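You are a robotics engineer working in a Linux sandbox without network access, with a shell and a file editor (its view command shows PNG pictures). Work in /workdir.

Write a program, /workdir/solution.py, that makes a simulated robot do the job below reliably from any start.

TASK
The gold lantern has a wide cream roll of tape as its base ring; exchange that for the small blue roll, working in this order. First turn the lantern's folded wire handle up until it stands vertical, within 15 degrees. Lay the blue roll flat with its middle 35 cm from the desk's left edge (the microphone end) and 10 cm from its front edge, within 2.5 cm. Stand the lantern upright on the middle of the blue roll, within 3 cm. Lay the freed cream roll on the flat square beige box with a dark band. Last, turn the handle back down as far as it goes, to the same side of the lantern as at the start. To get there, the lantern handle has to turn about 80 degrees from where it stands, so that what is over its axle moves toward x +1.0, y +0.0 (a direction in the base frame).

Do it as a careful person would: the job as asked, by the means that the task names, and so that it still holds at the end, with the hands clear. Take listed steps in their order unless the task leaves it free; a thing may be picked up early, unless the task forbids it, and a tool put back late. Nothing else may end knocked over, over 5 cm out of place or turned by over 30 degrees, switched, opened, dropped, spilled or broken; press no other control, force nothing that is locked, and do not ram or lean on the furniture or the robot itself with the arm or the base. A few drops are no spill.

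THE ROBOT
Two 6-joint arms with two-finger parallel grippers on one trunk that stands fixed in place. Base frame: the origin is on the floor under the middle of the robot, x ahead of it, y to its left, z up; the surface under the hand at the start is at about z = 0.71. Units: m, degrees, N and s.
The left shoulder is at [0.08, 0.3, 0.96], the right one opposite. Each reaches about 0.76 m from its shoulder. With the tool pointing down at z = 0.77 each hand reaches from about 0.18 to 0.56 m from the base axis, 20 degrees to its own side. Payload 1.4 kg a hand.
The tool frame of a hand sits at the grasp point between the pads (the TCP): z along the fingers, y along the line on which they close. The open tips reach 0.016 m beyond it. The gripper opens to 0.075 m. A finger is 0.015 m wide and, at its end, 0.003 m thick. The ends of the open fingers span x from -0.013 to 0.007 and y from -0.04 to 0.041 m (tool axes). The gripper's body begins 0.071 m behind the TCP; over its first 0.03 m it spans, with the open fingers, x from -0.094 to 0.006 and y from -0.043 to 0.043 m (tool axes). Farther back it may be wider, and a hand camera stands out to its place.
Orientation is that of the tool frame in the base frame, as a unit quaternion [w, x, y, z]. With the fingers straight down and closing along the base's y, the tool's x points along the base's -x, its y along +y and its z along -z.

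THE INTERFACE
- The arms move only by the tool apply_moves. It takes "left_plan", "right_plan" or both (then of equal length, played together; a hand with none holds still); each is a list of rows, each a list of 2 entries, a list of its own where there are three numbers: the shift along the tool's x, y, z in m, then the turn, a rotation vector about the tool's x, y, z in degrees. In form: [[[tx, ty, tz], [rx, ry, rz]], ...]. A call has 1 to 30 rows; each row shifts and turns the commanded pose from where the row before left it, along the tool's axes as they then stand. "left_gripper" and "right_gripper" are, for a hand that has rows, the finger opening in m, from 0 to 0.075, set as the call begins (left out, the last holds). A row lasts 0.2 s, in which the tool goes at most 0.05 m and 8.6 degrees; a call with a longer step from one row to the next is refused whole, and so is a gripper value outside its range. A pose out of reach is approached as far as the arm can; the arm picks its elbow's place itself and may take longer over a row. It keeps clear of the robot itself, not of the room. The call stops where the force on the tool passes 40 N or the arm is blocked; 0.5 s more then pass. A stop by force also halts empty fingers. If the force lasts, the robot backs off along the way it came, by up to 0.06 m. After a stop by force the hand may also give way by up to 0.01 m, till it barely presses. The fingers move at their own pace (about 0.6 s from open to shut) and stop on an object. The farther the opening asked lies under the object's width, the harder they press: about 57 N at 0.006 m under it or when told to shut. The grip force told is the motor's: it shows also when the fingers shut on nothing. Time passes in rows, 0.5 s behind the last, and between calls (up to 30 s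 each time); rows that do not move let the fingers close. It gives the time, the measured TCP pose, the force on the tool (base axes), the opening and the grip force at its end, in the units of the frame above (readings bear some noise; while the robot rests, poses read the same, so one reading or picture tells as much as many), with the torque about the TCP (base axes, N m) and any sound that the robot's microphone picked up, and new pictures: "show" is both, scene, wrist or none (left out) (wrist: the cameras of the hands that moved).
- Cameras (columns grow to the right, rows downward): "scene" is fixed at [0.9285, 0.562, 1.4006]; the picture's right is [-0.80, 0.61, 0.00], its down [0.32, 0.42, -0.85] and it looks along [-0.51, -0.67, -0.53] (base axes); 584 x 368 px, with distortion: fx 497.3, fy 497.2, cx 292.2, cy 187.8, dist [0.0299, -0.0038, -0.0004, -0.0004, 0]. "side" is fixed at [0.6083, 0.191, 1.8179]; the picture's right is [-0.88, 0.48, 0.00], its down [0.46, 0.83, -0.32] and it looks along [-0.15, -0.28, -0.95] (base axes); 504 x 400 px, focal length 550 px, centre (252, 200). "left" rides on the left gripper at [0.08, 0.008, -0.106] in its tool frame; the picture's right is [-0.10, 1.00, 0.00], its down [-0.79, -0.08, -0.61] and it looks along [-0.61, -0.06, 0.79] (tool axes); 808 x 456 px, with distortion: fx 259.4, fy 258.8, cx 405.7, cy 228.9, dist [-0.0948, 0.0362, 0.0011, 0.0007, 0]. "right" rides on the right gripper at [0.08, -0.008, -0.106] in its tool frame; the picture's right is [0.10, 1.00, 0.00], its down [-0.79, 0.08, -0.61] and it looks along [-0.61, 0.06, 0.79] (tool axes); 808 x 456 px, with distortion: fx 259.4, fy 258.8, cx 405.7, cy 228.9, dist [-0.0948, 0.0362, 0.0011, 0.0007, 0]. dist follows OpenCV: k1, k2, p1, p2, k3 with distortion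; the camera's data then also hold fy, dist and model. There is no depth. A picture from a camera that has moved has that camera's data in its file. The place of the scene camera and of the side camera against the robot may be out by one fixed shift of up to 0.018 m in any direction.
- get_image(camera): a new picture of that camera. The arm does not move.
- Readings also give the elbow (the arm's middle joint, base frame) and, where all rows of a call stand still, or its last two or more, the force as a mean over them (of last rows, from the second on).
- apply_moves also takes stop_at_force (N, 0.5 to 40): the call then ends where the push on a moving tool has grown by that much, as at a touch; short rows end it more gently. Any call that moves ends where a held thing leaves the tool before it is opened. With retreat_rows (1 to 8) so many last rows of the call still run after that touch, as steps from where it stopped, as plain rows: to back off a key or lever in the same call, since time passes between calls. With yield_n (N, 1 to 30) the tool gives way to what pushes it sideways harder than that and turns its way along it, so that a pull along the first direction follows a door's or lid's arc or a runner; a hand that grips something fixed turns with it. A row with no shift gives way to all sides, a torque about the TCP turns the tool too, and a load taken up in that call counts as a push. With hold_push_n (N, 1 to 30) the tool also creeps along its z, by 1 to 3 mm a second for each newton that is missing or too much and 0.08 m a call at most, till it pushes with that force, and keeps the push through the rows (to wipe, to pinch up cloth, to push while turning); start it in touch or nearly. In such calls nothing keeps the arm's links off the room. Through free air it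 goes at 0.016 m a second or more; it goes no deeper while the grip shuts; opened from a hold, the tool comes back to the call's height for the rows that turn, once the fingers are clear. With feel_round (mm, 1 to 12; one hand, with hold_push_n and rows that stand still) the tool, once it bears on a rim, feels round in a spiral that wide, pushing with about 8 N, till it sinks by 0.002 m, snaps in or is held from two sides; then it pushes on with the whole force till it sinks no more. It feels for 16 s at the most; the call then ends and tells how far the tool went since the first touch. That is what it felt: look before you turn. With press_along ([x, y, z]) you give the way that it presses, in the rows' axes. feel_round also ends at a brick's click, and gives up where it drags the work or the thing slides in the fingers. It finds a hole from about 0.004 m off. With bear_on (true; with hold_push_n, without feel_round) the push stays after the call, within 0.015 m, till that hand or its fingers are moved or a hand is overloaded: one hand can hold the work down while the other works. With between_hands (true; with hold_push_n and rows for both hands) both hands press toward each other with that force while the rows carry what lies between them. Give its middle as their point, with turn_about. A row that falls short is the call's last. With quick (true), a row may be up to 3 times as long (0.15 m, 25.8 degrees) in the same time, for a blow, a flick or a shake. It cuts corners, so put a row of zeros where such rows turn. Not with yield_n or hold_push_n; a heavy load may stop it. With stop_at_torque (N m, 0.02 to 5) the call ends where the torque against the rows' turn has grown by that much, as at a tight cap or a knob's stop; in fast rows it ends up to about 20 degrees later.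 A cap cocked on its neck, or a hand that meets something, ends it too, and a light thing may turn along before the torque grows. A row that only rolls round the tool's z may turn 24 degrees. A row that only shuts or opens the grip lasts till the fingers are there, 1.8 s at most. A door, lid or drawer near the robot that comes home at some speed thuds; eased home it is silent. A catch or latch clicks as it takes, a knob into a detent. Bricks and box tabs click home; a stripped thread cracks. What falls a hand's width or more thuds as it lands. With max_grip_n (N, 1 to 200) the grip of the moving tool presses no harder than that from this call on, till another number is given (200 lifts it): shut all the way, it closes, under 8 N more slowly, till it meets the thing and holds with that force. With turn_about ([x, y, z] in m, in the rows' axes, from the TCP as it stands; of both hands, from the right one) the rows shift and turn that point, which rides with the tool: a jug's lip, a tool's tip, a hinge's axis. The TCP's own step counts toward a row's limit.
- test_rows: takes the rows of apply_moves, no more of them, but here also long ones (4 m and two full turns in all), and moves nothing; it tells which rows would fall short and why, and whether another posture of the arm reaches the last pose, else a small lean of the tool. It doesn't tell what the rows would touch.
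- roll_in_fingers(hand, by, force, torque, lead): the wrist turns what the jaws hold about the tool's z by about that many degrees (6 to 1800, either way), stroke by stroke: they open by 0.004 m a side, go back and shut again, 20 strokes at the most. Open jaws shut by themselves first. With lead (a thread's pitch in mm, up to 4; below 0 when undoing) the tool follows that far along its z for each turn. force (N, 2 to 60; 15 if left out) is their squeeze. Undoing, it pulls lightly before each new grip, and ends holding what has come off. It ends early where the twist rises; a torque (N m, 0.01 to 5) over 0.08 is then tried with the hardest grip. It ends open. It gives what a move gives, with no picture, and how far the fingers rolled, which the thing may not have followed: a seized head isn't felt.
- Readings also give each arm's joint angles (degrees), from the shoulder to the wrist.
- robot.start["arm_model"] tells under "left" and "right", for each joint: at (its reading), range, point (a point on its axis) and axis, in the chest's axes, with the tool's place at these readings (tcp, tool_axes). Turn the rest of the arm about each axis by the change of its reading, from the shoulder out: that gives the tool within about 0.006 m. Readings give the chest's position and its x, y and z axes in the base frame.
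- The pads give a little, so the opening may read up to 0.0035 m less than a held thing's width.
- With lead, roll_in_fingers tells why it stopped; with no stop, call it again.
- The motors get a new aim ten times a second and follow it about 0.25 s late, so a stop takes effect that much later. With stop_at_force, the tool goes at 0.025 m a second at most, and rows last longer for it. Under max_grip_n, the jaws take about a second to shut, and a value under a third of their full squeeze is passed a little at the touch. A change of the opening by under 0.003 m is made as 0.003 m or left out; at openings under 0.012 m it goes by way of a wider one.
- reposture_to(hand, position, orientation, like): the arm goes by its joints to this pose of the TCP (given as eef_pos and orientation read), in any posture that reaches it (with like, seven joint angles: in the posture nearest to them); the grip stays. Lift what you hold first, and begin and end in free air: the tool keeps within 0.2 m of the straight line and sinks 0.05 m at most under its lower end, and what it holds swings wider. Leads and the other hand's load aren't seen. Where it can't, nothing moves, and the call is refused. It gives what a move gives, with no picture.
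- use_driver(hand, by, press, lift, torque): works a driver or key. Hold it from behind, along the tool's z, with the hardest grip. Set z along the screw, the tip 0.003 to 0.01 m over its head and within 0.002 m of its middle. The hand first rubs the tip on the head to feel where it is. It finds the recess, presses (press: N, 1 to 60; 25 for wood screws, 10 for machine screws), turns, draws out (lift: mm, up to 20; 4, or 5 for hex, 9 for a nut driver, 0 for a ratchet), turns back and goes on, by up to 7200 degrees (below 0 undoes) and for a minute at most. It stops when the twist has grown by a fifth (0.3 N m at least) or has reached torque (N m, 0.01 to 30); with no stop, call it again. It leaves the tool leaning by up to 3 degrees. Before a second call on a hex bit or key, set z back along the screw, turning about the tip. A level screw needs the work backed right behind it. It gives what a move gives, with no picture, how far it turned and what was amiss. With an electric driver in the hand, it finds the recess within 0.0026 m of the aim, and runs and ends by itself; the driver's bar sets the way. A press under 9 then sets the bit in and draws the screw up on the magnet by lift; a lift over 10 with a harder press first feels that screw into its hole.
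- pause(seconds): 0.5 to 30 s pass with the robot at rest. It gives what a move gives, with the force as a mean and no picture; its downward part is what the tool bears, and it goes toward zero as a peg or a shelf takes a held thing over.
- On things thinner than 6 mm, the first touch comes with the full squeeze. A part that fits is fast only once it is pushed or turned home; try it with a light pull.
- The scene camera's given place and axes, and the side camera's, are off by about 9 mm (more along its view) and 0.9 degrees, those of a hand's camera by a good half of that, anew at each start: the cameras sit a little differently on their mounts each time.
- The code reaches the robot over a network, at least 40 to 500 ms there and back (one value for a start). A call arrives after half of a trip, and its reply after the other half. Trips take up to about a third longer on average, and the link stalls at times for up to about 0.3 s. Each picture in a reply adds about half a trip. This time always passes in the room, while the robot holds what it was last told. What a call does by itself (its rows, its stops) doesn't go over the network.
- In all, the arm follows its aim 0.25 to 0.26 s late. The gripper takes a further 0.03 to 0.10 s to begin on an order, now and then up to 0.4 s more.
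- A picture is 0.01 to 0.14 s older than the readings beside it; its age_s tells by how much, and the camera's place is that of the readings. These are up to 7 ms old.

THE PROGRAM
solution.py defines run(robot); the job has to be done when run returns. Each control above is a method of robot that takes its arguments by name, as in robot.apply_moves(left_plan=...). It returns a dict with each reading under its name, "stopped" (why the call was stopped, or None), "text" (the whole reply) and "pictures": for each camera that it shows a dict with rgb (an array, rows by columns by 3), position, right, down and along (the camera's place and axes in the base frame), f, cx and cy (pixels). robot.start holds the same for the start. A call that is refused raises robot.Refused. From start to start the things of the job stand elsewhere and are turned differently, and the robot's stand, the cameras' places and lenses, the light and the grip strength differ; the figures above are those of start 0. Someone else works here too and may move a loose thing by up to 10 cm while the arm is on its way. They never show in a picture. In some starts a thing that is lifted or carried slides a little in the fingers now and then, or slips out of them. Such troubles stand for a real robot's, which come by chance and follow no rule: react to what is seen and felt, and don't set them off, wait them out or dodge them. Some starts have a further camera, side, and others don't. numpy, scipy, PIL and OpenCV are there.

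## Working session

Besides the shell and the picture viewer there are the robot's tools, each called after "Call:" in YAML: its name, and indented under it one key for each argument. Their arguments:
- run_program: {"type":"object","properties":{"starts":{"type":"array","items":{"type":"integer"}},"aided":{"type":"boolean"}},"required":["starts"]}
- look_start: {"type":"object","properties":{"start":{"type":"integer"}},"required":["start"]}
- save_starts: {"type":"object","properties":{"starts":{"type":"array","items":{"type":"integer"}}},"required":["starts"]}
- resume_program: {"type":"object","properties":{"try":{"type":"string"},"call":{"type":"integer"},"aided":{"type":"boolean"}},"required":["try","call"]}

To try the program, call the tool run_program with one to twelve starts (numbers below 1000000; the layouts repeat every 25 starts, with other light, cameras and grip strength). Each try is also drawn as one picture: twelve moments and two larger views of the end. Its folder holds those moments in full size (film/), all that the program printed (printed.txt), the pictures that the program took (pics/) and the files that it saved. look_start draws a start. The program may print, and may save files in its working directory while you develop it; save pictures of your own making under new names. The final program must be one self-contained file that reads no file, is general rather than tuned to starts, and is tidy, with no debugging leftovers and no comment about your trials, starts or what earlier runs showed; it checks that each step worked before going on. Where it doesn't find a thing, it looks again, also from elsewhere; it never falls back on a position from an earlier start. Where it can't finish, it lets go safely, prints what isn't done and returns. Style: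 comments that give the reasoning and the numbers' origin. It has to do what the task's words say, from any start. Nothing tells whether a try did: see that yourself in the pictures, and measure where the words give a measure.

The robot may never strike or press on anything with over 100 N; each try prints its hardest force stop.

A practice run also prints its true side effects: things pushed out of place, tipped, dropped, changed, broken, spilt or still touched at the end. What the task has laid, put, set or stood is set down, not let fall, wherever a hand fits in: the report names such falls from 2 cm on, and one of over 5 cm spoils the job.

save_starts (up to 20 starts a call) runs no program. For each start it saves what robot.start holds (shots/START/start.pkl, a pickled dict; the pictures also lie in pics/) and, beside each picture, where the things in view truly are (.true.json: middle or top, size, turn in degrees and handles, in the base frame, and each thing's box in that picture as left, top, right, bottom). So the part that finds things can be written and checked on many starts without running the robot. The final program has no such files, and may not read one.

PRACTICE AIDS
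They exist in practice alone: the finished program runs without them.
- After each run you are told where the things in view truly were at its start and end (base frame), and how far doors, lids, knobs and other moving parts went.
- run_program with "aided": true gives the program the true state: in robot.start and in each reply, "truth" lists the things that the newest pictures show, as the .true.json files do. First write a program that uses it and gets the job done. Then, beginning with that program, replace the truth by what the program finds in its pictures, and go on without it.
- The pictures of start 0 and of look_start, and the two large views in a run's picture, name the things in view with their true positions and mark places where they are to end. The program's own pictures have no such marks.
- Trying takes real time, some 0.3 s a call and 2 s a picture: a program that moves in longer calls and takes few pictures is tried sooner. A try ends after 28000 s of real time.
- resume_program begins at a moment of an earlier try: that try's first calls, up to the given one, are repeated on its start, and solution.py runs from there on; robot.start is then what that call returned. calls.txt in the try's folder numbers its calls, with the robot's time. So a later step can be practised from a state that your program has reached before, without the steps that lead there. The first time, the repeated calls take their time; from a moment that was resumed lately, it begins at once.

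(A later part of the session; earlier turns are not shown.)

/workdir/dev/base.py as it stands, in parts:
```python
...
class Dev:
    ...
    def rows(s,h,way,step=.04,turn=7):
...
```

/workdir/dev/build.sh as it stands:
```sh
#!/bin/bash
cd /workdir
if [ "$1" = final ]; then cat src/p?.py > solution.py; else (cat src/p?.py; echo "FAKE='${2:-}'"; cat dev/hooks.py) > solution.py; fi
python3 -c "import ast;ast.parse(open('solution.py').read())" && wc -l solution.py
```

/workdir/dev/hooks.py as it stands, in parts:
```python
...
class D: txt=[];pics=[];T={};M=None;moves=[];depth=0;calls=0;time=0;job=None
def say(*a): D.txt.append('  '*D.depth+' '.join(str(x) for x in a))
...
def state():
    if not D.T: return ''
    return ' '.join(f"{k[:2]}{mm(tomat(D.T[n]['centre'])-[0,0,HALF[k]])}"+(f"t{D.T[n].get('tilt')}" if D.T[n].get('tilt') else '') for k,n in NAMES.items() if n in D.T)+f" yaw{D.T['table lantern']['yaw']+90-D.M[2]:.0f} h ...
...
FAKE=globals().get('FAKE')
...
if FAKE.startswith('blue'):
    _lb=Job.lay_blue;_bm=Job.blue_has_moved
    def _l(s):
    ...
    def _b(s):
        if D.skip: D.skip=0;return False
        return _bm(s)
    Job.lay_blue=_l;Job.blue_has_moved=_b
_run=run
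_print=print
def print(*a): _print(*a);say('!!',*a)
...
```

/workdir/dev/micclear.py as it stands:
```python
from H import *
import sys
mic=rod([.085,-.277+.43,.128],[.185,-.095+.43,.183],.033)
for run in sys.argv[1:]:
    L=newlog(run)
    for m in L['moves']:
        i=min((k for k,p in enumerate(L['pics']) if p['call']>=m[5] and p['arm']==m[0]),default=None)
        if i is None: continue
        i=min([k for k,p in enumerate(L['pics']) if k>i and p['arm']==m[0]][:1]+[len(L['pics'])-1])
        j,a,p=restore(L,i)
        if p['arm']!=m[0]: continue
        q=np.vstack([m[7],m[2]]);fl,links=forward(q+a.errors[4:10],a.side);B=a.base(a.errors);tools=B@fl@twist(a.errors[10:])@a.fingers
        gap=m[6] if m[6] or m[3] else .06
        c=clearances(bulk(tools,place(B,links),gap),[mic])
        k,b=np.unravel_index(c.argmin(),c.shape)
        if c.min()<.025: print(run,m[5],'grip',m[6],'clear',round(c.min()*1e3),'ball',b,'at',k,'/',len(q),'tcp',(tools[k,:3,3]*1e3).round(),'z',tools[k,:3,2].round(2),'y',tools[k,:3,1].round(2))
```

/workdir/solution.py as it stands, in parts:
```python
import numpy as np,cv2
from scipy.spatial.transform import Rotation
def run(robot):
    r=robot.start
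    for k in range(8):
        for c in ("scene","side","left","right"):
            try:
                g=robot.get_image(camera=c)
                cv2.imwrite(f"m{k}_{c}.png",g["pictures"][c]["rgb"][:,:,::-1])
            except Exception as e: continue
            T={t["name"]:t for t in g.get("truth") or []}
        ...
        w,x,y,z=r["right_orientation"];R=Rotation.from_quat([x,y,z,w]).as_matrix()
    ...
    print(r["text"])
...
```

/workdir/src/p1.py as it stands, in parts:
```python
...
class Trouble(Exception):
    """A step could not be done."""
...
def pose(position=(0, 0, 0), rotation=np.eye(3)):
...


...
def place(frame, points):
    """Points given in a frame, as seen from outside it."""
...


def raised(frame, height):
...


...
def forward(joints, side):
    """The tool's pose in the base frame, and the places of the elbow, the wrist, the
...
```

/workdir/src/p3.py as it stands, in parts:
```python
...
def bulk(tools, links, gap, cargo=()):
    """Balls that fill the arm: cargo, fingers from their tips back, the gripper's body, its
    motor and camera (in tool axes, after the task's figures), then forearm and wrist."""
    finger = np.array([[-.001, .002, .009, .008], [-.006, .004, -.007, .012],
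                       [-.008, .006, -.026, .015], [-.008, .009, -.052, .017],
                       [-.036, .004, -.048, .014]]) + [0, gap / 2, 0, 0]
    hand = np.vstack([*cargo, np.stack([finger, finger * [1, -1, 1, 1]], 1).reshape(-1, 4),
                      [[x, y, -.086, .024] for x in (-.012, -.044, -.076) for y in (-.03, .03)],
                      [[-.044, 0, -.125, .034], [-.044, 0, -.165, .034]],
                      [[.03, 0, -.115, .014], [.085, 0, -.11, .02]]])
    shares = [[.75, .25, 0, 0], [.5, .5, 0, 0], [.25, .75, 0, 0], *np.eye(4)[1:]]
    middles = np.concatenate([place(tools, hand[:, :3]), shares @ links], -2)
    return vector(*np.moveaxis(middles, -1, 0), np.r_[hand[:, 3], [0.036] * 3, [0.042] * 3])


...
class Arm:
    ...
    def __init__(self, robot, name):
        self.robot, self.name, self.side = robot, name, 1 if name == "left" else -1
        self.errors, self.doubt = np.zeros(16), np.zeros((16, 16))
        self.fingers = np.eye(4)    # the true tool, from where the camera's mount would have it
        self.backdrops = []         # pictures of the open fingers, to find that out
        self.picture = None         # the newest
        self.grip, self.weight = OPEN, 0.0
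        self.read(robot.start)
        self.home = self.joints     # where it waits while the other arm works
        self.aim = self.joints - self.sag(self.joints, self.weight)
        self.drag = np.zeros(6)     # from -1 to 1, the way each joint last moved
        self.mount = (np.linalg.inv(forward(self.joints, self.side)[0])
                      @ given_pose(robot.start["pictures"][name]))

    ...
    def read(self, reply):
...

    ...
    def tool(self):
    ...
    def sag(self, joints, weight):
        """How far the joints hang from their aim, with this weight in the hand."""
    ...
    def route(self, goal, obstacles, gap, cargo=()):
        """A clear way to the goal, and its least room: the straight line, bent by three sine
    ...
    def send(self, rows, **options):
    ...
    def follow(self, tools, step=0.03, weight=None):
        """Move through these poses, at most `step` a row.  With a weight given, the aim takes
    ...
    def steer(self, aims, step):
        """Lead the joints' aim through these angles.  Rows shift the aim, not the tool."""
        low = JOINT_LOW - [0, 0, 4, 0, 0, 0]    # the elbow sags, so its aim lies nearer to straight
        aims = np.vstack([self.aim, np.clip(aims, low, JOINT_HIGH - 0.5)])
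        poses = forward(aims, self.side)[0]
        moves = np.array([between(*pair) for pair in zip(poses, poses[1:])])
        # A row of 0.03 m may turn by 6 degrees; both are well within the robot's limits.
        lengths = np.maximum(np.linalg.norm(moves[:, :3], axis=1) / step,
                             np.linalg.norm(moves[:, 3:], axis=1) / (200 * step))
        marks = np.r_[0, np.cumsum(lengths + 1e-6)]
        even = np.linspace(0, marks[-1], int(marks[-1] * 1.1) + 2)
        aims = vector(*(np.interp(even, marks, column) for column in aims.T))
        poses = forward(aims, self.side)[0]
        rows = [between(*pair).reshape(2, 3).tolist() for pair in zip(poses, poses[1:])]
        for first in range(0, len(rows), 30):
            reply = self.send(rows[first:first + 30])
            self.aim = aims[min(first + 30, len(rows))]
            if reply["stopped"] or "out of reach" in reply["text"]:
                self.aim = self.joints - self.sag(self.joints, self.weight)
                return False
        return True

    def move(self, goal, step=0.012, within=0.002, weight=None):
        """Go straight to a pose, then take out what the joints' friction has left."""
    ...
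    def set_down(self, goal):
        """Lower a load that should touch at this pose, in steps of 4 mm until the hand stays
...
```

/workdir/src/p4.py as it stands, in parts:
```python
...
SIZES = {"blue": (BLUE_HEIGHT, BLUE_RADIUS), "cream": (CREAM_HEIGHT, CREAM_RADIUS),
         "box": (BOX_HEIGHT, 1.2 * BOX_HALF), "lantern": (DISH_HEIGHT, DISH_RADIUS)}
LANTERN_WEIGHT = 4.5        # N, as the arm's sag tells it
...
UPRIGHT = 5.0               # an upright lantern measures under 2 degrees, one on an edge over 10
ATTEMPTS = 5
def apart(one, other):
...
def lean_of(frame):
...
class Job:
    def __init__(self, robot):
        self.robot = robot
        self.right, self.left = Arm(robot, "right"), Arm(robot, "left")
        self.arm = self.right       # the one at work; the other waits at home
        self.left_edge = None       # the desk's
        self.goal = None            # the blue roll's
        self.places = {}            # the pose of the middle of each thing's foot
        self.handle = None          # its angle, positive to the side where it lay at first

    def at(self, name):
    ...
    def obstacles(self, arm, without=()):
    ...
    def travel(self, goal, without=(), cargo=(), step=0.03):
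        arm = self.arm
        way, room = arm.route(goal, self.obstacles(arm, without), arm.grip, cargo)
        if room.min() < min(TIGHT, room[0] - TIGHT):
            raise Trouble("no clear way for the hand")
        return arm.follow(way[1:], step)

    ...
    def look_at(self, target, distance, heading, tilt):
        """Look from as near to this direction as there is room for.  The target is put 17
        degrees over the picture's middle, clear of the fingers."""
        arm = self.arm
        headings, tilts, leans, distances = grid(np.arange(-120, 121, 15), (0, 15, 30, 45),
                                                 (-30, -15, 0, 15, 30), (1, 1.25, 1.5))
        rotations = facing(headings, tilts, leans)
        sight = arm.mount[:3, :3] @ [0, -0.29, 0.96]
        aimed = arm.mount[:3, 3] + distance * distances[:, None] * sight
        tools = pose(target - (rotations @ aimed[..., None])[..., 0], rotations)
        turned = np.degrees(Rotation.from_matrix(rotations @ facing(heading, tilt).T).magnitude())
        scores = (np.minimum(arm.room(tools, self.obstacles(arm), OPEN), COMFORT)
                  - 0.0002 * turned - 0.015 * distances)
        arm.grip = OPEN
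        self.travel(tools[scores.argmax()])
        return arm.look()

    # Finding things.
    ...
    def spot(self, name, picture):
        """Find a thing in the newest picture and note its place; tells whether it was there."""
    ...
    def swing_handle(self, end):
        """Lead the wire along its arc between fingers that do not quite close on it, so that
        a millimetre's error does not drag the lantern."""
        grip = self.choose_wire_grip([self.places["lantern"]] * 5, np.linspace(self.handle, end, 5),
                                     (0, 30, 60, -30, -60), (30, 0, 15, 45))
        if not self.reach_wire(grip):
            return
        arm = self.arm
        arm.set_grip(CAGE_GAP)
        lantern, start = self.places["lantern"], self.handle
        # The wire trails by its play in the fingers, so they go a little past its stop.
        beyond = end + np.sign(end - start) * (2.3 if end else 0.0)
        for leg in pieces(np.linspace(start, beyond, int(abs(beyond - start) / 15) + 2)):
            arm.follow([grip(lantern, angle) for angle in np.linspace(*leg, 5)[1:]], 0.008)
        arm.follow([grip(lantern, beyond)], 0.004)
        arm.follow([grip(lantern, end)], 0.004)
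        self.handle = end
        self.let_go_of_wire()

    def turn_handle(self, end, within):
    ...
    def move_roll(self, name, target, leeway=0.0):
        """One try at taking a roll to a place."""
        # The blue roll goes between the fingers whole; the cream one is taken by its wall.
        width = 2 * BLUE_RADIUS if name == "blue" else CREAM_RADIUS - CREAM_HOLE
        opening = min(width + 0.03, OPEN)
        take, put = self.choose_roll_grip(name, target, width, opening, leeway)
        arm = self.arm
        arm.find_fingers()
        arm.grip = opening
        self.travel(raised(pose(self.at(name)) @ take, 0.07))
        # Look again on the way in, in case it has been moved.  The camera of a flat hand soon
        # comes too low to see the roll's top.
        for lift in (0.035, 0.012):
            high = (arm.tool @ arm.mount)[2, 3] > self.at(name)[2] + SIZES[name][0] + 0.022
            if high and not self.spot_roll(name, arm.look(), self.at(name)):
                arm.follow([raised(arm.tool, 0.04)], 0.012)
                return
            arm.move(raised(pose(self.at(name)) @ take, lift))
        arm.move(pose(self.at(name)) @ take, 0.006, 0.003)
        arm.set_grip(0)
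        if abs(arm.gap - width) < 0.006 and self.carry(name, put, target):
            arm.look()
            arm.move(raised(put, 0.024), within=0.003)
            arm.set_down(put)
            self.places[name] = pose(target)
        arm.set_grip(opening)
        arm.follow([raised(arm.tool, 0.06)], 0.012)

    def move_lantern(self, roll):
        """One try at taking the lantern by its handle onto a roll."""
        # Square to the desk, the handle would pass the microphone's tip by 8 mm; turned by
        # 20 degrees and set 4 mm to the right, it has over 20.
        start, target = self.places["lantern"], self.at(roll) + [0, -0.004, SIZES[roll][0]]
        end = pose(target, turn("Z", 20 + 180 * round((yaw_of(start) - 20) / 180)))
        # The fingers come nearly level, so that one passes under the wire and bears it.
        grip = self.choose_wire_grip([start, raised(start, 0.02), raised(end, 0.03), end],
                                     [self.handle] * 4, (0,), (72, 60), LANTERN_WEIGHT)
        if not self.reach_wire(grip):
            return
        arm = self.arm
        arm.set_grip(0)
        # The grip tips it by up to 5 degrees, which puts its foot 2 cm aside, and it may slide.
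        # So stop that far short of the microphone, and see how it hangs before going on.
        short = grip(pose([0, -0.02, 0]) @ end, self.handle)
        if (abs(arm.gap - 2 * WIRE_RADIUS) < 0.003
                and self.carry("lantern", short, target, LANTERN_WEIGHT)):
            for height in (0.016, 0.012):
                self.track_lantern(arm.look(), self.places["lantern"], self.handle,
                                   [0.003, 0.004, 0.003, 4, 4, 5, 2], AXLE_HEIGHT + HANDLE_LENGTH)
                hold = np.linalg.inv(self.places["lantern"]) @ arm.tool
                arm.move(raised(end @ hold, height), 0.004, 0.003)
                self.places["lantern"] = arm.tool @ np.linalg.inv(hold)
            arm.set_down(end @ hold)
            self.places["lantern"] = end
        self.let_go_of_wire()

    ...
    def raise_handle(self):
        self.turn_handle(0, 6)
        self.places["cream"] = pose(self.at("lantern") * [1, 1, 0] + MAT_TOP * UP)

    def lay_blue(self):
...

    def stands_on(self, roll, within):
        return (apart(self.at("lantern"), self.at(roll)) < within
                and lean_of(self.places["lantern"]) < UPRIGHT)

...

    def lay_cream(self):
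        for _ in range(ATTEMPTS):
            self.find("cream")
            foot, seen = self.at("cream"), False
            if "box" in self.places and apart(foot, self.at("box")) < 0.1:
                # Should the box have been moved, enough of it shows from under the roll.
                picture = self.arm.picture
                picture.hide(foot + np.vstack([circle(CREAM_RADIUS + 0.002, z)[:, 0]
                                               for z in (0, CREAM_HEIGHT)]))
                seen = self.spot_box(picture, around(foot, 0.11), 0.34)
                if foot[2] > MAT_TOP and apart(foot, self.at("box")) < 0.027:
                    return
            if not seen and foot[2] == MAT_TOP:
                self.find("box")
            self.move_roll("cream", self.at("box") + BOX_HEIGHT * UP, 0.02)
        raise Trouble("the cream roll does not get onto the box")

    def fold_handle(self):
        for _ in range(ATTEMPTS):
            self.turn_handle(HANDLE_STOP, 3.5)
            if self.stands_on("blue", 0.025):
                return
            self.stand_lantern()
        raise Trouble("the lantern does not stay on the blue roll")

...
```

```bash
cd /workdir && grep -h "fold t" runs/030_start{211,32,223,228,8}/log.txt | cut -c1-100; python3 - <<'E'
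def sub(p,*pairs):
    s=open(p).read()
    for a,b in pairs:
        assert s.count(a)==1,(s.count(a),a)
        s=s.replace(a,b)
    open(p,'w').write(s)
sub('src/p3.py',
('''    """Balls that fill the arm: cargo, fingers from their tips back, the gripper's body, its
    motor and camera (in tool axes, after the task's figures), then forearm and wrist."""''',
'''    """Balls that fill the arm: cargo, fingers from their tips back to their sliding bases, the
    gripper's body, its motor and camera (in tool axes, after the task's figures and pictures),
    then forearm and wrist."""'''),
('''                       [-.036, .004, -.048, .014]]) + [0, gap / 2, 0, 0]''',
'''                       [-.036, .004, -.048, .014], [-.045, .012, -.064, .018],
                       [-.078, .013, -.066, .02]]) + [0, gap / 2, 0, 0]'''),
('''        self.drag = np.zeros(6)     # from -1 to 1, the way each joint last moved
''','''        self.jolted = False         # whether a stop has left that aim in doubt
        self.drag = np.zeros(6)     # from -1 to 1, the way each joint last moved
'''),
('''            reply = self.send(rows[first:first + 30])
            self.aim = aims[min(first + 30, len(rows))]
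            if reply["stopped"] or "out of reach" in reply["text"]:
                self.aim = self.joints - self.sag(self.joints, self.weight)
                return False
        return True
''','''            height = forward(self.joints, self.side)[0][2, 3]
            reply = self.send(rows[first:first + 30])
            self.aim = aims[min(first + 30, len(rows))]
            if reply["stopped"]:
                # A stop puts the aim where the tool then is.  Loads go nearly level, so how far
                # the tool has sunk tells how much of its load it still bears.
                weights = [0.0, self.weight]
                heights = [forward(self.joints - self.sag(self.joints, weight), self.side)[0][2, 3]
                           for weight in weights]
                self.weight = np.interp(height, heights, weights)
            if reply["stopped"] or "out of reach" in reply["text"]:
                self.aim, self.jolted = self.joints - self.sag(self.joints, self.weight), True
                return False
        return True

    def regain_aim(self):
        """After a stop: an empty hand in free air shows where its aim is."""
        if self.jolted:
            self.aim, self.jolted = self.joints - SAG + FRICTION * self.drag, False
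'''))
sub('src/p4.py',
('''        self.goal = None            # the blue roll's
''','''        self.goal = None            # the blue roll's
        self.first_place = None     # the lantern's, on the mat
        self.sank = False           # whether it last came down lower than it should have
'''),
("arm.route(goal, self.obstacles(arm, without), arm.grip, cargo)","arm.route(goal, self.obstacles(arm, without), arm.grip or arm.gap, cargo)"),
('''        self.travel(tools[scores.argmax()])
''','''        self.travel(tools[scores.argmax()])
        arm.regain_aim()
'''),
('''            arm.set_down(put)
            self.places[name] = pose(target)
''','''            if arm.gap > width - 0.006:
                arm.set_down(put)
            self.places[name] = pose(target)
'''),
('''    def move_lantern(self, roll):
        """One try at taking the lantern by its handle onto a roll."""''','''    def move_lantern(self, foot):
        """One try at taking the lantern by its handle to a place."""'''),
("self.at(roll) + [0, -0.004, SIZES[roll][0]]","foot + [0, -0.004, 0]"),
('''                arm.move(raised(end @ hold, height), 0.004, 0.003)
                self.places["lantern"] = arm.tool @ np.linalg.inv(hold)
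            arm.set_down(end @ hold)
            self.places["lantern"] = end
''','''                arm.move(raised(end @ hold, height), 0.004, 0.003, LANTERN_WEIGHT)
                self.places["lantern"] = arm.tool @ np.linalg.inv(hold)
                if arm.gap < WIRE_RADIUS:   # it has slipped out
                    break
            else:
                arm.set_down(end @ hold)
                self.places["lantern"] = end
                self.sank = arm.tool[2, 3] < (end @ hold)[2, 3] - BLUE_HEIGHT / 2
'''),
('''        self.places["cream"] = pose(self.at("lantern") * [1, 1, 0] + MAT_TOP * UP)
''','''        self.first_place = self.at("lantern") * [1, 1, 0] + MAT_TOP * UP
        self.places["cream"] = pose(self.first_place)
'''))
s=open('src/p4.py').read()
a=s.index("    def stands_on(");b=s.index("    def lay_cream(")
s=s[:a]+'''    def stands_on_blue(self, within):
        """The dish hides the roll, and one view tells a height only to 1 cm.  So it is the
        height at which the lantern was felt to come down that shows the roll to be there."""
        return (apart(self.at("lantern"), self.at("blue")) < within
                and lean_of(self.places["lantern"]) < UPRIGHT and not self.sank)

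    def blue_lies_ready(self):
        seen = (self.spot("blue", self.arm.picture)
                or self.spot("blue", self.look_at(self.at("blue"), 0.30, 0, 15)))
        return seen and apart(self.at("blue"), self.goal) < 0.02

    def stand_lantern(self):
        for _ in range(2 * ATTEMPTS):
            self.turn_handle(0, 8)
            if self.stands_on_blue(0.016):
                return
            if not self.blue_lies_ready():
                if apart(self.at("lantern"), self.goal) < 0.16:
                    # It hides the roll or is in its way, so put it back as it stood.
                    on_cream = apart(self.at("cream"), self.first_place) < 0.03
                    self.move_lantern(self.first_place + on_cream * CREAM_HEIGHT * UP)
                    continue
                self.lay_blue()
            self.move_lantern(self.at("blue") + BLUE_HEIGHT * UP)
        raise Trouble("the lantern does not get onto the blue roll")

'''+s[b:]
s=s.replace('self.stands_on("blue", 0.025)','self.stands_on_blue(0.025)')
open('src/p4.py','w').write(s)
sub('dev/hooks.py',
("_bm=Job.blue_has_moved","_bm=Job.blue_lies_ready"),("D.skip=0;return False","D.skip=0;return True"),("Job.blue_has_moved=_b","Job.blue_lies_ready=_b"))
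E
awk 'length>100{print FILENAME": "FNR}' src/*.py; dev/build.sh 0; cd dev; python3 micclear.py 030_start32 030_start223 030_start228 030_start211 030_start8 | awk '$6<14' | cut -c1-140
```

```text
  fold t 0 h 80.0 miss [0 1 -1] [ 0.1  0.2 -0. ]
  fold t 0 h 78.6 miss [0 1 0] [-0.  -0.3 -0.3]
  fold t 0 h 80.0 miss [1 3 1] [ 0.1 -0.1 -0.8]
  fold t 0 h 79.4 miss [1 -2 -3] [0.2 0.7 0.4]
  fold t 1 h 80.0 miss [0 2 1] [ 0.3 -0.4  0.2]
  fold t 2 h 80.0 miss [-2 -2 -5] [-0.5  0.4 -0.2]
  fold t 1 h 80.0 miss [0 2 0] [-0.4 -0.   0.2]
  fold t 0 h 80.0 miss [-1 0 -1] [-0.2 -0.  -0.4]
  fold t 2 h 80.0 miss [-2 -1 0] [-0.2 -0.1 -0. ]
  fold t 1 h 80.0 miss [0 2 -3] [-0.4  0.   0.2]
1477 solution.py
030_start32 53 grip 0 clear 12 ball 12 at 4 / 6 tcp [98. 68. 46.] z [ 0.49  0.42 -0.76] y [-0.64  0.77  0.02]
030_start32 54 grip 0 clear 11 ball 12 at 1 / 2 tcp [98. 69. 42.] z [ 0.49  0.42 -0.76] y [-0.64  0.77  0.01]
030_start32 55 grip 0 clear 10 ball 12 at 1 / 2 tcp [99. 71. 41.] z [ 0.49  0.43 -0.76] y [-0.64  0.77  0.02]
030_start223 44 grip 0 clear 12 ball 12 at 31 / 32 tcp [95. 74. 57.] z [ 0.42  0.5  -0.76] y [-0.77  0.64  0.  ]
030_start223 46 grip 0 clear 10 ball 12 at 0 / 6 tcp [97. 74. 55.] z [ 0.43  0.49 -0.76] y [-0.76  0.65 -0.01]
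030_start223 47 grip 0 clear 11 ball 12 at 1 / 2 tcp [99. 76. 41.] z [ 0.43  0.49 -0.76] y [-0.76  0.65 -0.01]
030_start223 55 grip 0.075 clear 10 ball 12 at 1 / 2 tcp [99. 77. 77.] z [ 0.43  0.49 -0.76] y [-0.76  0.65 -0.  ]
030_start223 56 grip 0.075 clear 11 ball 12 at 0 / 32 tcp [95. 77. 79.] z [ 0.44  0.47 -0.77] y [-0.74  0.68 -0.  ]
030_start211 71 grip 0 clear 12 ball 12 at 4 / 6 tcp [110.  76.  59.] z [ 0.33  0.57 -0.75] y [-0.87  0.5   0.  ]
030_start211 72 grip 0 clear 12 ball 12 at 4 / 6 tcp [110.  76.  59.] z [ 0.33  0.57 -0.75] y [-0.87  0.5   0.  ]
030_start211 73 grip 0 clear 13 ball 12 at 0 / 32 tcp [110.  76.  60.] z [ 0.33  0.57 -0.75] y [-0.86  0.5   0.  ]
```

```bash
cd /workdir && python3 - <<'E'
p='src/p4.py';s=open(p).read()
a='''        arm.follow([grip(lantern, end)], 0.004)
'''
assert s.count(a)==1
open(p,'w').write(s.replace(a,''))
p='dev/hooks.py';s=open(p).read()
s=s.replace("_run=run\n",'''if FAKE=='block':
    _se=Arm.send
    def _s(s,rows,**o):
        if s.weight and s.grip==0 and not getattr(D,'faked',0):
            D.n=getattr(D,'n',0)+1
            if D.n>=int(s.robot.start['pictures']['left']['rgb'].sum())%7+2: o['stop_at_force']=0.5
        r=_se(s,rows,**o)
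        if o and r['stopped']: D.faked=1;say('!! faked',D.n,state())
        return r
    Arm.send=_s
_run=run
''')
open(p,'w').write(s)
E
sed -n '/def swing_handle/,/def turn_handle/p' src/p4.py; dev/build.sh 0 block
cat > dev/brief.sh <<'E'
#!/bin/bash
for d in /workdir/runs/$1*; do echo "== $(basename $d) $(cat $d/printed.txt)"; grep -E "^ *!!|^END|fold t" $d/log.txt | cut -c1-150; done
E
chmod +x dev/brief.sh
```

```text
    def swing_handle(self, end):
        """Lead the wire along its arc between fingers that do not quite close on it, so that
        a millimetre's error does not drag the lantern."""
        grip = self.choose_wire_grip([self.places["lantern"]] * 5, np.linspace(self.handle, end, 5),
                                     (0, 30, 60, -30, -60), (30, 0, 15, 45))
        if not self.reach_wire(grip):
            return
        arm = self.arm
        arm.set_grip(CAGE_GAP)
        lantern, start = self.places["lantern"], self.handle
        # The wire trails by its play in the fingers, so they go a little past its stop.
        beyond = end + np.sign(end - start) * (2.3 if end else 0.0)
        for leg in pieces(np.linspace(start, beyond, int(abs(beyond - start) / 15) + 2)):
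            arm.follow([grip(lantern, angle) for angle in np.linspace(*leg, 5)[1:]], 0.008)
        arm.follow([grip(lantern, beyond)], 0.004)
        self.handle = end
        self.let_go_of_wire()

    def turn_handle(self, end, within):
1486 solution.py
```

Call:
run_program:
  starts: [32,40,211,223,8]
  aided: true

```text
start 32: the program ran to its end; ended at 236 s after 135 calls; force stops 0; side effects: none; picture: runs/032_start32/film.png
truly, at the start (base frame, m): lantern handle middle [0.308, -0.12, 0.787], turned to 80.0 degrees (shut -80.0, open 80.0); insulating tape middle [0.353, -0.251, 0.722], turned -34.0 degrees; desk left side top [0.42, 0.12, 0.71], turned -90.0 degrees; table lantern middle [0.4, -0.12, 0.805], turned -90.0 degrees; masking tape middle [0.4, -0.12, 0.725], turned -90.0 degrees; sealed box of bass strings middle [0.506, -0.249, 0.72], turned 0.0 degrees; microphone mute button middle [0.421, 0.241, 0.893], slid to -0.0 (shut 0.0, open 0.002); microphone middle [0.414, 0.224, 0.86], turned to -0.0 degrees (shut -10.0, open 45.0); microphone arm middle [0.435, 0.346, 0.813], turned to 0.0 degrees (shut -50.0, open 15.0); lantern dial middle [0.4, -0.12, 0.876], turned to 120.0 degrees (shut 0.0, open 180.0); felt desk mat middle [0.463, -0.342, 0.711], turned -90.0 degrees; microphone forearm middle [0.506, 0.34, 0.884], turned to -0.0 degrees (shut -40.0, open 60.0); small monitor middle [0.678, -0.318, 0.846], turned to -0.0 degrees (shut 0.0, open 20.0); headset middle [0.5, 0.485, 0.801], turned -90.0 degrees; thumb ball middle [0.497, -0.569, 0.74], turned to -0.0 degrees (shut 0.0, open 360.0); palm pad middle [0.379, -0.59, 0.72]
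truly, at the end (base frame, m): lantern handle middle [0.303, 0.042, 0.778], turned to 80.0 degrees (shut -80.0, open 80.0); insulating tape middle [0.395, 0.082, 0.719], turned -4.0 degrees; desk left side top [0.42, 0.12, 0.71], turned -90.0 degrees; table lantern middle [0.389, 0.073, 0.796], turned -70.0 degrees; masking tape middle [0.512, -0.249, 0.739], turned -87.0 degrees; sealed box of bass strings middle [0.506, -0.249, 0.72], turned 0.0 degrees; microphone mute button middle [0.421, 0.241, 0.893], slid to -0.0 (shut 0.0, open 0.002); microphone forearm middle [0.506, 0.34, 0.884], turned to -0.0 degrees (shut -40.0, open 60.0); microphone arm middle [0.435, 0.346, 0.813], turned to 0.0 degrees (shut -50.0, open 15.0); microphone middle [0.414, 0.224, 0.86], turned to -0.0 degrees (shut -10.0, open 45.0); lantern dial middle [0.389, 0.073, 0.867], turned to 120.0 degrees (shut 0.0, open 180.0); headset middle [0.5, 0.485, 0.801], turned -90.0 degrees; felt desk mat middle [0.463, -0.342, 0.711], turned -90.0 degrees; small monitor middle [0.678, -0.318, 0.846], turned to -0.0 degrees (shut 0.0, open 20.0); brown phone middle [0.657, -0.059, 0.828], turned 1.0 degrees
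truly, parts that move: lantern handle turns from -80 (shut) to 80 (open) degrees: 80 at the start, -1.5 to 80 on the way, 80 at the end; microphone mute button slides from 0 (shut) to 2 (open) mm: -0 at the start, -0 to -0 on the way, -0 at the end; microphone turns from -10 (shut) to 45 (open) degrees: -0 at the start, -0 to -0 on the way, -0 at the end; microphone arm turns from -50 (shut) to 15 (open) degrees: 0 at the start, 0 to 0 on the way, 0 at the end; lantern dial turns from 0 (shut) to 180 (open) degrees: 120 at the start, 120 to 120 on the way, 120 at the end; microphone forearm turns from -40 (shut) to 60 (open) degrees: -0 at the start, -0 to -0 on the way, -0 at the end; small monitor turns from 0 (shut) to 20 (open) degrees: -0 at the start, -0 to -0 on the way, -0 at the end; thumb ball turns from 0 (shut) to 360 (open) degrees: -0 at the start, -0 to -0 on the way, -0 at the end

start 40: the program ran to its end; ended at 261 s after 152 calls; force stops 0; side effects: none; picture: runs/032_start40/film.png
truly, at the start (base frame, m): lantern handle middle [0.358, -0.12, 0.787], turned to 80.0 degrees (shut -80.0, open 80.0); insulating tape middle [0.412, -0.383, 0.722], turned 113.0 degrees; desk left side top [0.47, 0.12, 0.71], turned -90.0 degrees; table lantern middle [0.45, -0.12, 0.805], turned -90.0 degrees; masking tape middle [0.45, -0.12, 0.725], turned -90.0 degrees; sealed box of bass strings middle [0.597, -0.121, 0.72], turned -174.0 degrees; microphone mute button middle [0.471, 0.241, 0.893], slid to -0.0 (shut 0.0, open 0.002); microphone middle [0.464, 0.224, 0.86], turned to -0.0 degrees (shut -10.0, open 45.0); microphone arm middle [0.485, 0.346, 0.813], turned to 0.0 degrees (shut -50.0, open 15.0); microphone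 forearm middle [0.556, 0.34, 0.884], turned to -0.0 degrees (shut -40.0, open 60.0); lantern dial middle [0.45, -0.12, 0.876], turned to 120.0 degrees (shut 0.0, open 180.0); felt desk mat middle [0.513, -0.342, 0.711], turned -90.0 degrees; headset middle [0.55, 0.485, 0.801], turned -90.0 degrees; small monitor middle [0.728, -0.318, 0.846], turned to -0.0 degrees (shut 0.0, open 20.0); palm pad middle [0.429, -0.59, 0.72]; thumb ball middle [0.547, -0.569, 0.74], turned to -0.0 degrees (shut 0.0, open 360.0)
truly, at the end (base frame, m): lantern handle middle [0.35, 0.053, 0.778], turned to 80.0 degrees (shut -80.0, open 80.0); insulating tape middle [0.443, 0.085, 0.719], turned 172.0 degrees; desk left side top [0.47, 0.12, 0.71], turned -90.0 degrees; table lantern middle [0.436, 0.084, 0.796], turned -70.0 degrees; masking tape middle [0.6, -0.119, 0.739], turned -94.0 degrees; sealed box of bass strings middle [0.597, -0.121, 0.72], turned -174.0 degrees; microphone mute button middle [0.471, 0.241, 0.893], slid to -0.0 (shut 0.0, open 0.002); microphone arm middle [0.485, 0.346, 0.813], turned to 0.0 degrees (shut -50.0, open 15.0); microphone forearm middle [0.556, 0.34, 0.884], turned to -0.0 degrees (shut -40.0, open 60.0); microphone middle [0.464, 0.224, 0.86], turned to -0.0 degrees (shut -10.0, open 45.0); lantern dial middle [0.436, 0.084, 0.867], turned to 120.0 degrees (shut 0.0, open 180.0); felt desk mat middle [0.513, -0.342, 0.711], turned -90.0 degrees; headset middle [0.55, 0.485, 0.801], turned -90.0 degrees; small monitor middle [0.728, -0.318, 0.846], turned to -0.0 degrees (shut 0.0, open 20.0)
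truly, parts that move: lantern handle turns from -80 (shut) to 80 (open) degrees: 80 at the start, -2.7 to 80 on the way, 80 at the end; microphone mute button slides from 0 (shut) to 2 (open) mm: -0 at the start, -0 to -0 on the way, -0 at the end; microphone turns from -10 (shut) to 45 (open) degrees: -0 at the start, -0 to -0 on the way, -0 at the end; microphone arm turns from -50 (shut) to 15 (open) degrees: 0 at the start, 0 to 0 on the way, 0 at the end; microphone forearm turns from -40 (shut) to 60 (open) degrees: -0 at the start, -0 to -0 on the way, -0 at the end; lantern dial turns from 0 (shut) to 180 (open) degrees: 120 at the start, 120 to 120 on the way, 120 at the end; small monitor turns from 0 (shut) to 20 (open) degrees: -0 at the start, -0 to -0 on the way, -0 at the end; thumb ball turns from 0 (shut) to 360 (open) degrees: -0 at the start, -0 to -0 on the way, -0 at the end

start 211: the program ran to its end; ended at 224 s after 129 calls; force stops 0; side effects: none; picture: runs/032_start211/film.png
truly, at the start (base frame, m): lantern handle middle [0.308, -0.12, 0.787], turned to 80.0 degrees (shut -80.0, open 80.0); insulating tape middle [0.37, -0.308, 0.722], turned 111.0 degrees; desk left side top [0.42, 0.12, 0.71], turned -90.0 degrees; table lantern middle [0.4, -0.12, 0.805], turned -90.0 degrees; masking tape middle [0.4, -0.12, 0.725], turned -90.0 degrees; sealed box of bass strings middle [0.488, -0.311, 0.72], turned -10.0 degrees; microphone mute button middle [0.421, 0.241, 0.893], slid to -0.0 (shut 0.0, open 0.002); microphone middle [0.414, 0.224, 0.86], turned to -0.0 degrees (shut -10.0, open 45.0); microphone arm middle [0.435, 0.346, 0.813], turned to 0.0 degrees (shut -50.0, open 15.0); lantern dial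 middle [0.4, -0.12, 0.876], turned to 120.0 degrees (shut 0.0, open 180.0); felt desk mat middle [0.463, -0.342, 0.711], turned -90.0 degrees; microphone forearm middle [0.506, 0.34, 0.884], turned to -0.0 degrees (shut -40.0, open 60.0); small monitor middle [0.678, -0.318, 0.846], turned to -0.0 degrees (shut 0.0, open 20.0); headset middle [0.5, 0.485, 0.801], turned -90.0 degrees; thumb ball middle [0.497, -0.569, 0.74], turned to -0.0 degrees (shut 0.0, open 360.0); small monitor stand middle [0.7, -0.318, 0.756], turned -90.0 degrees
truly, at the end (base frame, m): lantern handle middle [0.306, 0.043, 0.778], turned to 80.0 degrees (shut -80.0, open 80.0); insulating tape middle [0.394, 0.081, 0.719], turned 167.0 degrees; desk left side top [0.42, 0.12, 0.71], turned -90.0 degrees; table lantern middle [0.392, 0.074, 0.796], turned -70.0 degrees; masking tape middle [0.493, -0.308, 0.739], turned -89.0 degrees; sealed box of bass strings middle [0.488, -0.311, 0.72], turned -10.0 degrees; microphone mute button middle [0.421, 0.241, 0.893], slid to -0.0 (shut 0.0, open 0.002); microphone forearm middle [0.506, 0.34, 0.884], turned to -0.0 degrees (shut -40.0, open 60.0); microphone arm middle [0.435, 0.346, 0.813], turned to 0.0 degrees (shut -50.0, open 15.0); microphone middle [0.414, 0.224, 0.86], turned to -0.0 degrees (shut -10.0, open 45.0); lantern dial middle [0.392, 0.074, 0.867], turned to 120.0 degrees (shut 0.0, open 180.0); headset middle [0.5, 0.485, 0.801], turned -90.0 degrees; felt desk mat middle [0.463, -0.342, 0.711], turned -90.0 degrees; small monitor middle [0.678, -0.318, 0.846], turned to -0.0 degrees (shut 0.0, open 20.0); brown phone middle [0.657, -0.059, 0.828], turned 1.0 degrees
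truly, parts that move: lantern handle turns from -80 (shut) to 80 (open) degrees: 80 at the start, -2.2 to 80 on the way, 80 at the end; microphone mute button slides from 0 (shut) to 2 (open) mm: -0 at the start, -0 to -0 on the way, -0 at the end; microphone turns from -10 (shut) to 45 (open) degrees: -0 at the start, -0 to -0 on the way, -0 at the end; microphone arm turns from -50 (shut) to 15 (open) degrees: 0 at the start, 0 to 0 on the way, 0 at the end; lantern dial turns from 0 (shut) to 180 (open) degrees: 120 at the start, 120 to 120 on the way, 120 at the end; microphone forearm turns from -40 (shut) to 60 (open) degrees: -0 at the start, -0 to -0 on the way, -0 at the end; small monitor turns from 0 (shut) to 20 (open) degrees: -0 at the start, -0 to -0 on the way, -0 at the end; thumb ball turns from 0 (shut) to 360 (open) degrees: -0 at the start, -0 to -0 on the way, -0 at the end

start 223: the program ran to its end; ended at 230 s after 143 calls; force stops 0; side effects: none; picture: runs/032_start223/film.png
truly, at the start (base frame, m): lantern handle middle [0.358, -0.12, 0.787], turned to 80.0 degrees (shut -80.0, open 80.0); insulating tape middle [0.407, -0.316, 0.722], turned -161.0 degrees; desk left side top [0.47, 0.12, 0.71], turned -90.0 degrees; table lantern middle [0.45, -0.12, 0.805], turned -90.0 degrees; masking tape middle [0.45, -0.12, 0.725], turned -90.0 degrees; sealed box of bass strings middle [0.595, -0.221, 0.72], turned -157.0 degrees; microphone mute button middle [0.471, 0.241, 0.893], slid to -0.0 (shut 0.0, open 0.002); microphone middle [0.464, 0.224, 0.86], turned to -0.0 degrees (shut -10.0, open 45.0); microphone arm middle [0.485, 0.346, 0.813], turned to 0.0 degrees (shut -50.0, open 15.0); microphone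 forearm middle [0.556, 0.34, 0.884], turned to -0.0 degrees (shut -40.0, open 60.0); lantern dial middle [0.45, -0.12, 0.876], turned to 120.0 degrees (shut 0.0, open 180.0); felt desk mat middle [0.513, -0.342, 0.711], turned -90.0 degrees; headset middle [0.55, 0.485, 0.801], turned -90.0 degrees; palm pad middle [0.429, -0.59, 0.72]; small monitor middle [0.728, -0.318, 0.846], turned to -0.0 degrees (shut 0.0, open 20.0); thumb ball middle [0.547, -0.569, 0.74], turned to -0.0 degrees (shut 0.0, open 360.0)
truly, at the end (base frame, m): lantern handle middle [0.351, 0.053, 0.778], turned to 80.0 degrees (shut -80.0, open 80.0); insulating tape middle [0.443, 0.09, 0.719], turned -154.0 degrees; desk left side top [0.47, 0.12, 0.71], turned -90.0 degrees; table lantern middle [0.438, 0.083, 0.796], turned -71.0 degrees; masking tape middle [0.598, -0.217, 0.739], turned -91.0 degrees; sealed box of bass strings middle [0.595, -0.221, 0.72], turned -157.0 degrees; microphone mute button middle [0.471, 0.241, 0.893], slid to -0.0 (shut 0.0, open 0.002); microphone arm middle [0.485, 0.346, 0.813], turned to 0.0 degrees (shut -50.0, open 15.0); microphone forearm middle [0.556, 0.34, 0.884], turned to -0.0 degrees (shut -40.0, open 60.0); microphone middle [0.464, 0.224, 0.86], turned to -0.0 degrees (shut -10.0, open 45.0); lantern dial middle [0.438, 0.083, 0.867], turned to 120.0 degrees (shut 0.0, open 180.0); headset middle [0.55, 0.485, 0.801], turned -90.0 degrees; felt desk mat middle [0.513, -0.342, 0.711], turned -90.0 degrees; small monitor middle [0.728, -0.318, 0.846], turned to -0.0 degrees (shut 0.0, open 20.0)
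truly, parts that move: lantern handle turns from -80 (shut) to 80 (open) degrees: 80 at the start, -2.3 to 80 on the way, 80 at the end; microphone mute button slides from 0 (shut) to 2 (open) mm: -0 at the start, -0 to -0 on the way, -0 at the end; microphone turns from -10 (shut) to 45 (open) degrees: -0 at the start, -0 to -0 on the way, -0 at the end; microphone arm turns from -50 (shut) to 15 (open) degrees: 0 at the start, 0 to 0 on the way, 0 at the end; microphone forearm turns from -40 (shut) to 60 (open) degrees: -0 at the start, -0 to -0 on the way, -0 at the end; lantern dial turns from 0 (shut) to 180 (open) degrees: 120 at the start, 120 to 120 on the way, 120 at the end; small monitor turns from 0 (shut) to 20 (open) degrees: -0 at the start, -0 to -0 on the way, -0 at the end; thumb ball turns from 0 (shut) to 360 (open) degrees: -0 at the start, -0 to -0 on the way, -0 at the end

start 8: the program ran to its end; ended at 264 s after 142 calls; force stops 0; side effects: none; picture: runs/032_start8/film.png
truly, at the start (base frame, m): lantern handle middle [0.55, 0.027, 0.787], turned to 80.0 degrees (shut -80.0, open 80.0); insulating tape middle [0.728, -0.105, 0.722], turned 6.0 degrees; desk left side top [0.46, 0.276, 0.71], turned -45.0 degrees; table lantern middle [0.615, 0.092, 0.805], turned -45.0 degrees; masking tape middle [0.615, 0.092, 0.725], turned -45.0 degrees; sealed box of bass strings middle [0.761, 0.148, 0.72], turned -126.0 degrees; microphone middle [0.382, 0.345, 0.86], turned to -0.0 degrees (shut -10.0, open 45.0); microphone arm middle [0.311, 0.446, 0.813], turned to 0.0 degrees (shut -50.0, open 15.0); microphone forearm middle [0.365, 0.492, 0.884], turned to -0.0 degrees (shut -40.0, open 60.0); headset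 middle [0.258, 0.59, 0.801], turned -45.0 degrees; steel tumbler middle [0.605, 0.401, 0.796], turned -45.0 degrees; lantern dial middle [0.615, 0.092, 0.876], turned to 120.0 degrees (shut 0.0, open 180.0); desk drawer middle [0.539, 0.285, 0.588], slid to 0.0 (shut 0.0, open 0.21)
truly, at the end (base frame, m): lantern handle middle [0.429, 0.137, 0.778], turned to 80.0 degrees (shut -80.0, open 80.0); insulating tape middle [0.471, 0.229, 0.719], turned 38.0 degrees; desk left side top [0.46, 0.276, 0.71], turned -45.0 degrees; table lantern middle [0.464, 0.221, 0.796], turned -23.0 degrees; masking tape middle [0.745, 0.151, 0.739], turned -66.0 degrees; sealed box of bass strings middle [0.761, 0.149, 0.72], turned -126.0 degrees; microphone mute button middle [0.375, 0.362, 0.893], slid to -0.0 (shut 0.0, open 0.002); microphone forearm middle [0.365, 0.492, 0.884], turned to -0.0 degrees (shut -40.0, open 60.0); microphone middle [0.382, 0.345, 0.86], turned to -0.0 degrees (shut -10.0, open 45.0); microphone arm middle [0.311, 0.446, 0.813], turned to 0.0 degrees (shut -50.0, open 15.0); lantern dial middle [0.464, 0.221, 0.867], turned to 119.6 degrees (shut 0.0, open 180.0); headset middle [0.258, 0.59, 0.801], turned -45.0 degrees; steel tumbler middle [0.605, 0.401, 0.796], turned -45.0 degrees
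truly, parts that move: lantern handle turns from -80 (shut) to 80 (open) degrees: 80 at the start, -0.4 to 80 on the way, 80 at the end; microphone turns from -10 (shut) to 45 (open) degrees: -0 at the start, -0 to -0 on the way, -0 at the end; microphone arm turns from -50 (shut) to 15 (open) degrees: 0 at the start, 0 to 0 on the way, 0 at the end; microphone forearm turns from -40 (shut) to 60 (open) degrees: -0 at the start, -0 to -0 on the way, -0 at the end; lantern dial turns from 0 (shut) to 180 (open) degrees: 120 at the start, 119.6 to 120 on the way, 119.6 at the end; desk drawer slides from 0 (shut) to 210 (open) mm: 0 at the start, 0 to 0 on the way, 0 at the end; microphone mute button slides from 0 (shut) to 2 (open) mm: -0 at the start, -0 to -0 on the way, -0 at the end; small monitor turns from 0 (shut) to 20 (open) degrees: -0 at the start, -0 to -0 on the way, -0 at the end
```

```bash
cd /workdir; ls; cat dev/build.sh; dev/brief.sh 032 | head -150
```

```text
common.py
dev
pics
runs
shots
solution.py
src
start0
#!/bin/bash
cd /workdir
if [ "$1" = final ]; then cat src/p?.py > solution.py; else (cat src/p?.py; echo "FAKE='${2:-}'"; cat dev/hooks.py) > solution.py; fi
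python3 -c "import ast;ast.parse(open('solution.py').read())" && wc -l solution.py
== 032_start211 
  !! 76 stopped in row 1 (right hand): the force on the tool changed by as much as was asked; the commanded pose now lies on the row's line, as far al
  !! faked 7 bl[102 72 1] cr[108 -128 3] bo[196 -319 3] la[99 66 19]t1 yaw20 h-2.2
  fold t 3 h 80.0 miss [0 0 -2] [ 0.  -0.1 -0.1]
  !! moved table lantern [4 3 -1] call 124
END bl[102 73 0] cr[201 -316 17] bo[196 -319 3] la[100 66 19] yaw20 h80.0 left_edge 0.41900000000000004 calls 129 pics 29 cpu 27
== 032_start223 
  !! moved insulating tape [24 81 0] call 34
  !! 85 stopped in row 1 (right hand): the force on the tool changed by as much as was asked; the commanded pose now lies on the row's line, as far al
  !! faked 8 bl[100 81 1] cr[108 -128 3] bo[253 -229 3] la[94 75 19]t1 yaw20 h-2.3
  fold t 3 h 80.0 miss [0 0 -2] [-0.2 -0.2 -0.4]
  !! moved table lantern [5 3 -1] call 138
END bl[101 82 0] cr[256 -225 17] bo[253 -229 3] la[96 75 19] yaw19 h80.0 left_edge 0.42700000000000005 calls 143 pics 31 cpu 26
== 032_start32 
  !! 77 stopped in row 2 (right hand): the force on the tool changed by as much as was asked; the commanded pose now lies on the row's line, as far al
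  !! faked 7 bl[102 73 1] cr[108 -128 3] bo[214 -257 3] la[96 65 19]t1 yaw20 h-1.5
  !! moved table lantern [-3 -3 1] call 128
  fold t 3 h 80.0 miss [1 0 -1] [-0.1  0.1 -0.3]
  !! moved table lantern [4 4 -1] call 130
END bl[103 74 0] cr[220 -257 17] bo[214 -257 3] la[97 65 19] yaw20 h80.0 left_edge 0.42100000000000004 calls 135 pics 28 cpu 26
== 032_start40 
  !! 71 stopped in row 2 (right hand): the force on the tool changed by as much as was asked; the commanded pose now lies on the row's line, as far al
  !! faked 2 bl[100 76 0] cr[108 -128 3] bo[255 -129 3] la[105 -138 30]t3 yaw6 h0.1
  !! 90 stopped in row 17 (right hand): the arm was blocked; the commanded pose is now the measured one []
  fold t 3 h 80.0 miss [-1 0 -2] [ 0.3 -0.2 -0. ]
  !! moved table lantern [4 2 -1] call 147
END bl[101 77 0] cr[258 -127 17] bo[255 -129 3] la[94 76 19] yaw20 h80.0 left_edge 0.42300000000000004 calls 152 pics 31 cpu 29
== 032_start8 
  !! turned lantern dial 120.0 119.6 call 28
  !! 81 stopped in row 1 (right hand): the force on the tool changed by as much as was asked; the commanded pose now lies on the row's line, as far al
  !! faked 8 bl[103 71 1] cr[108 -128 3] bo[252 -191 3] la[93 69 19] yaw22 h0.6
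  fold t 2 h 80.0 miss [-1 1 -1] [ 0.1  0.1 -0. ]
END bl[103 71 0] cr[242 -178 17] bo[252 -191 3] la[92 70 19] yaw22 h80.0 left_edge 0.41900000000000004 calls 142 pics 31 cpu 25
```

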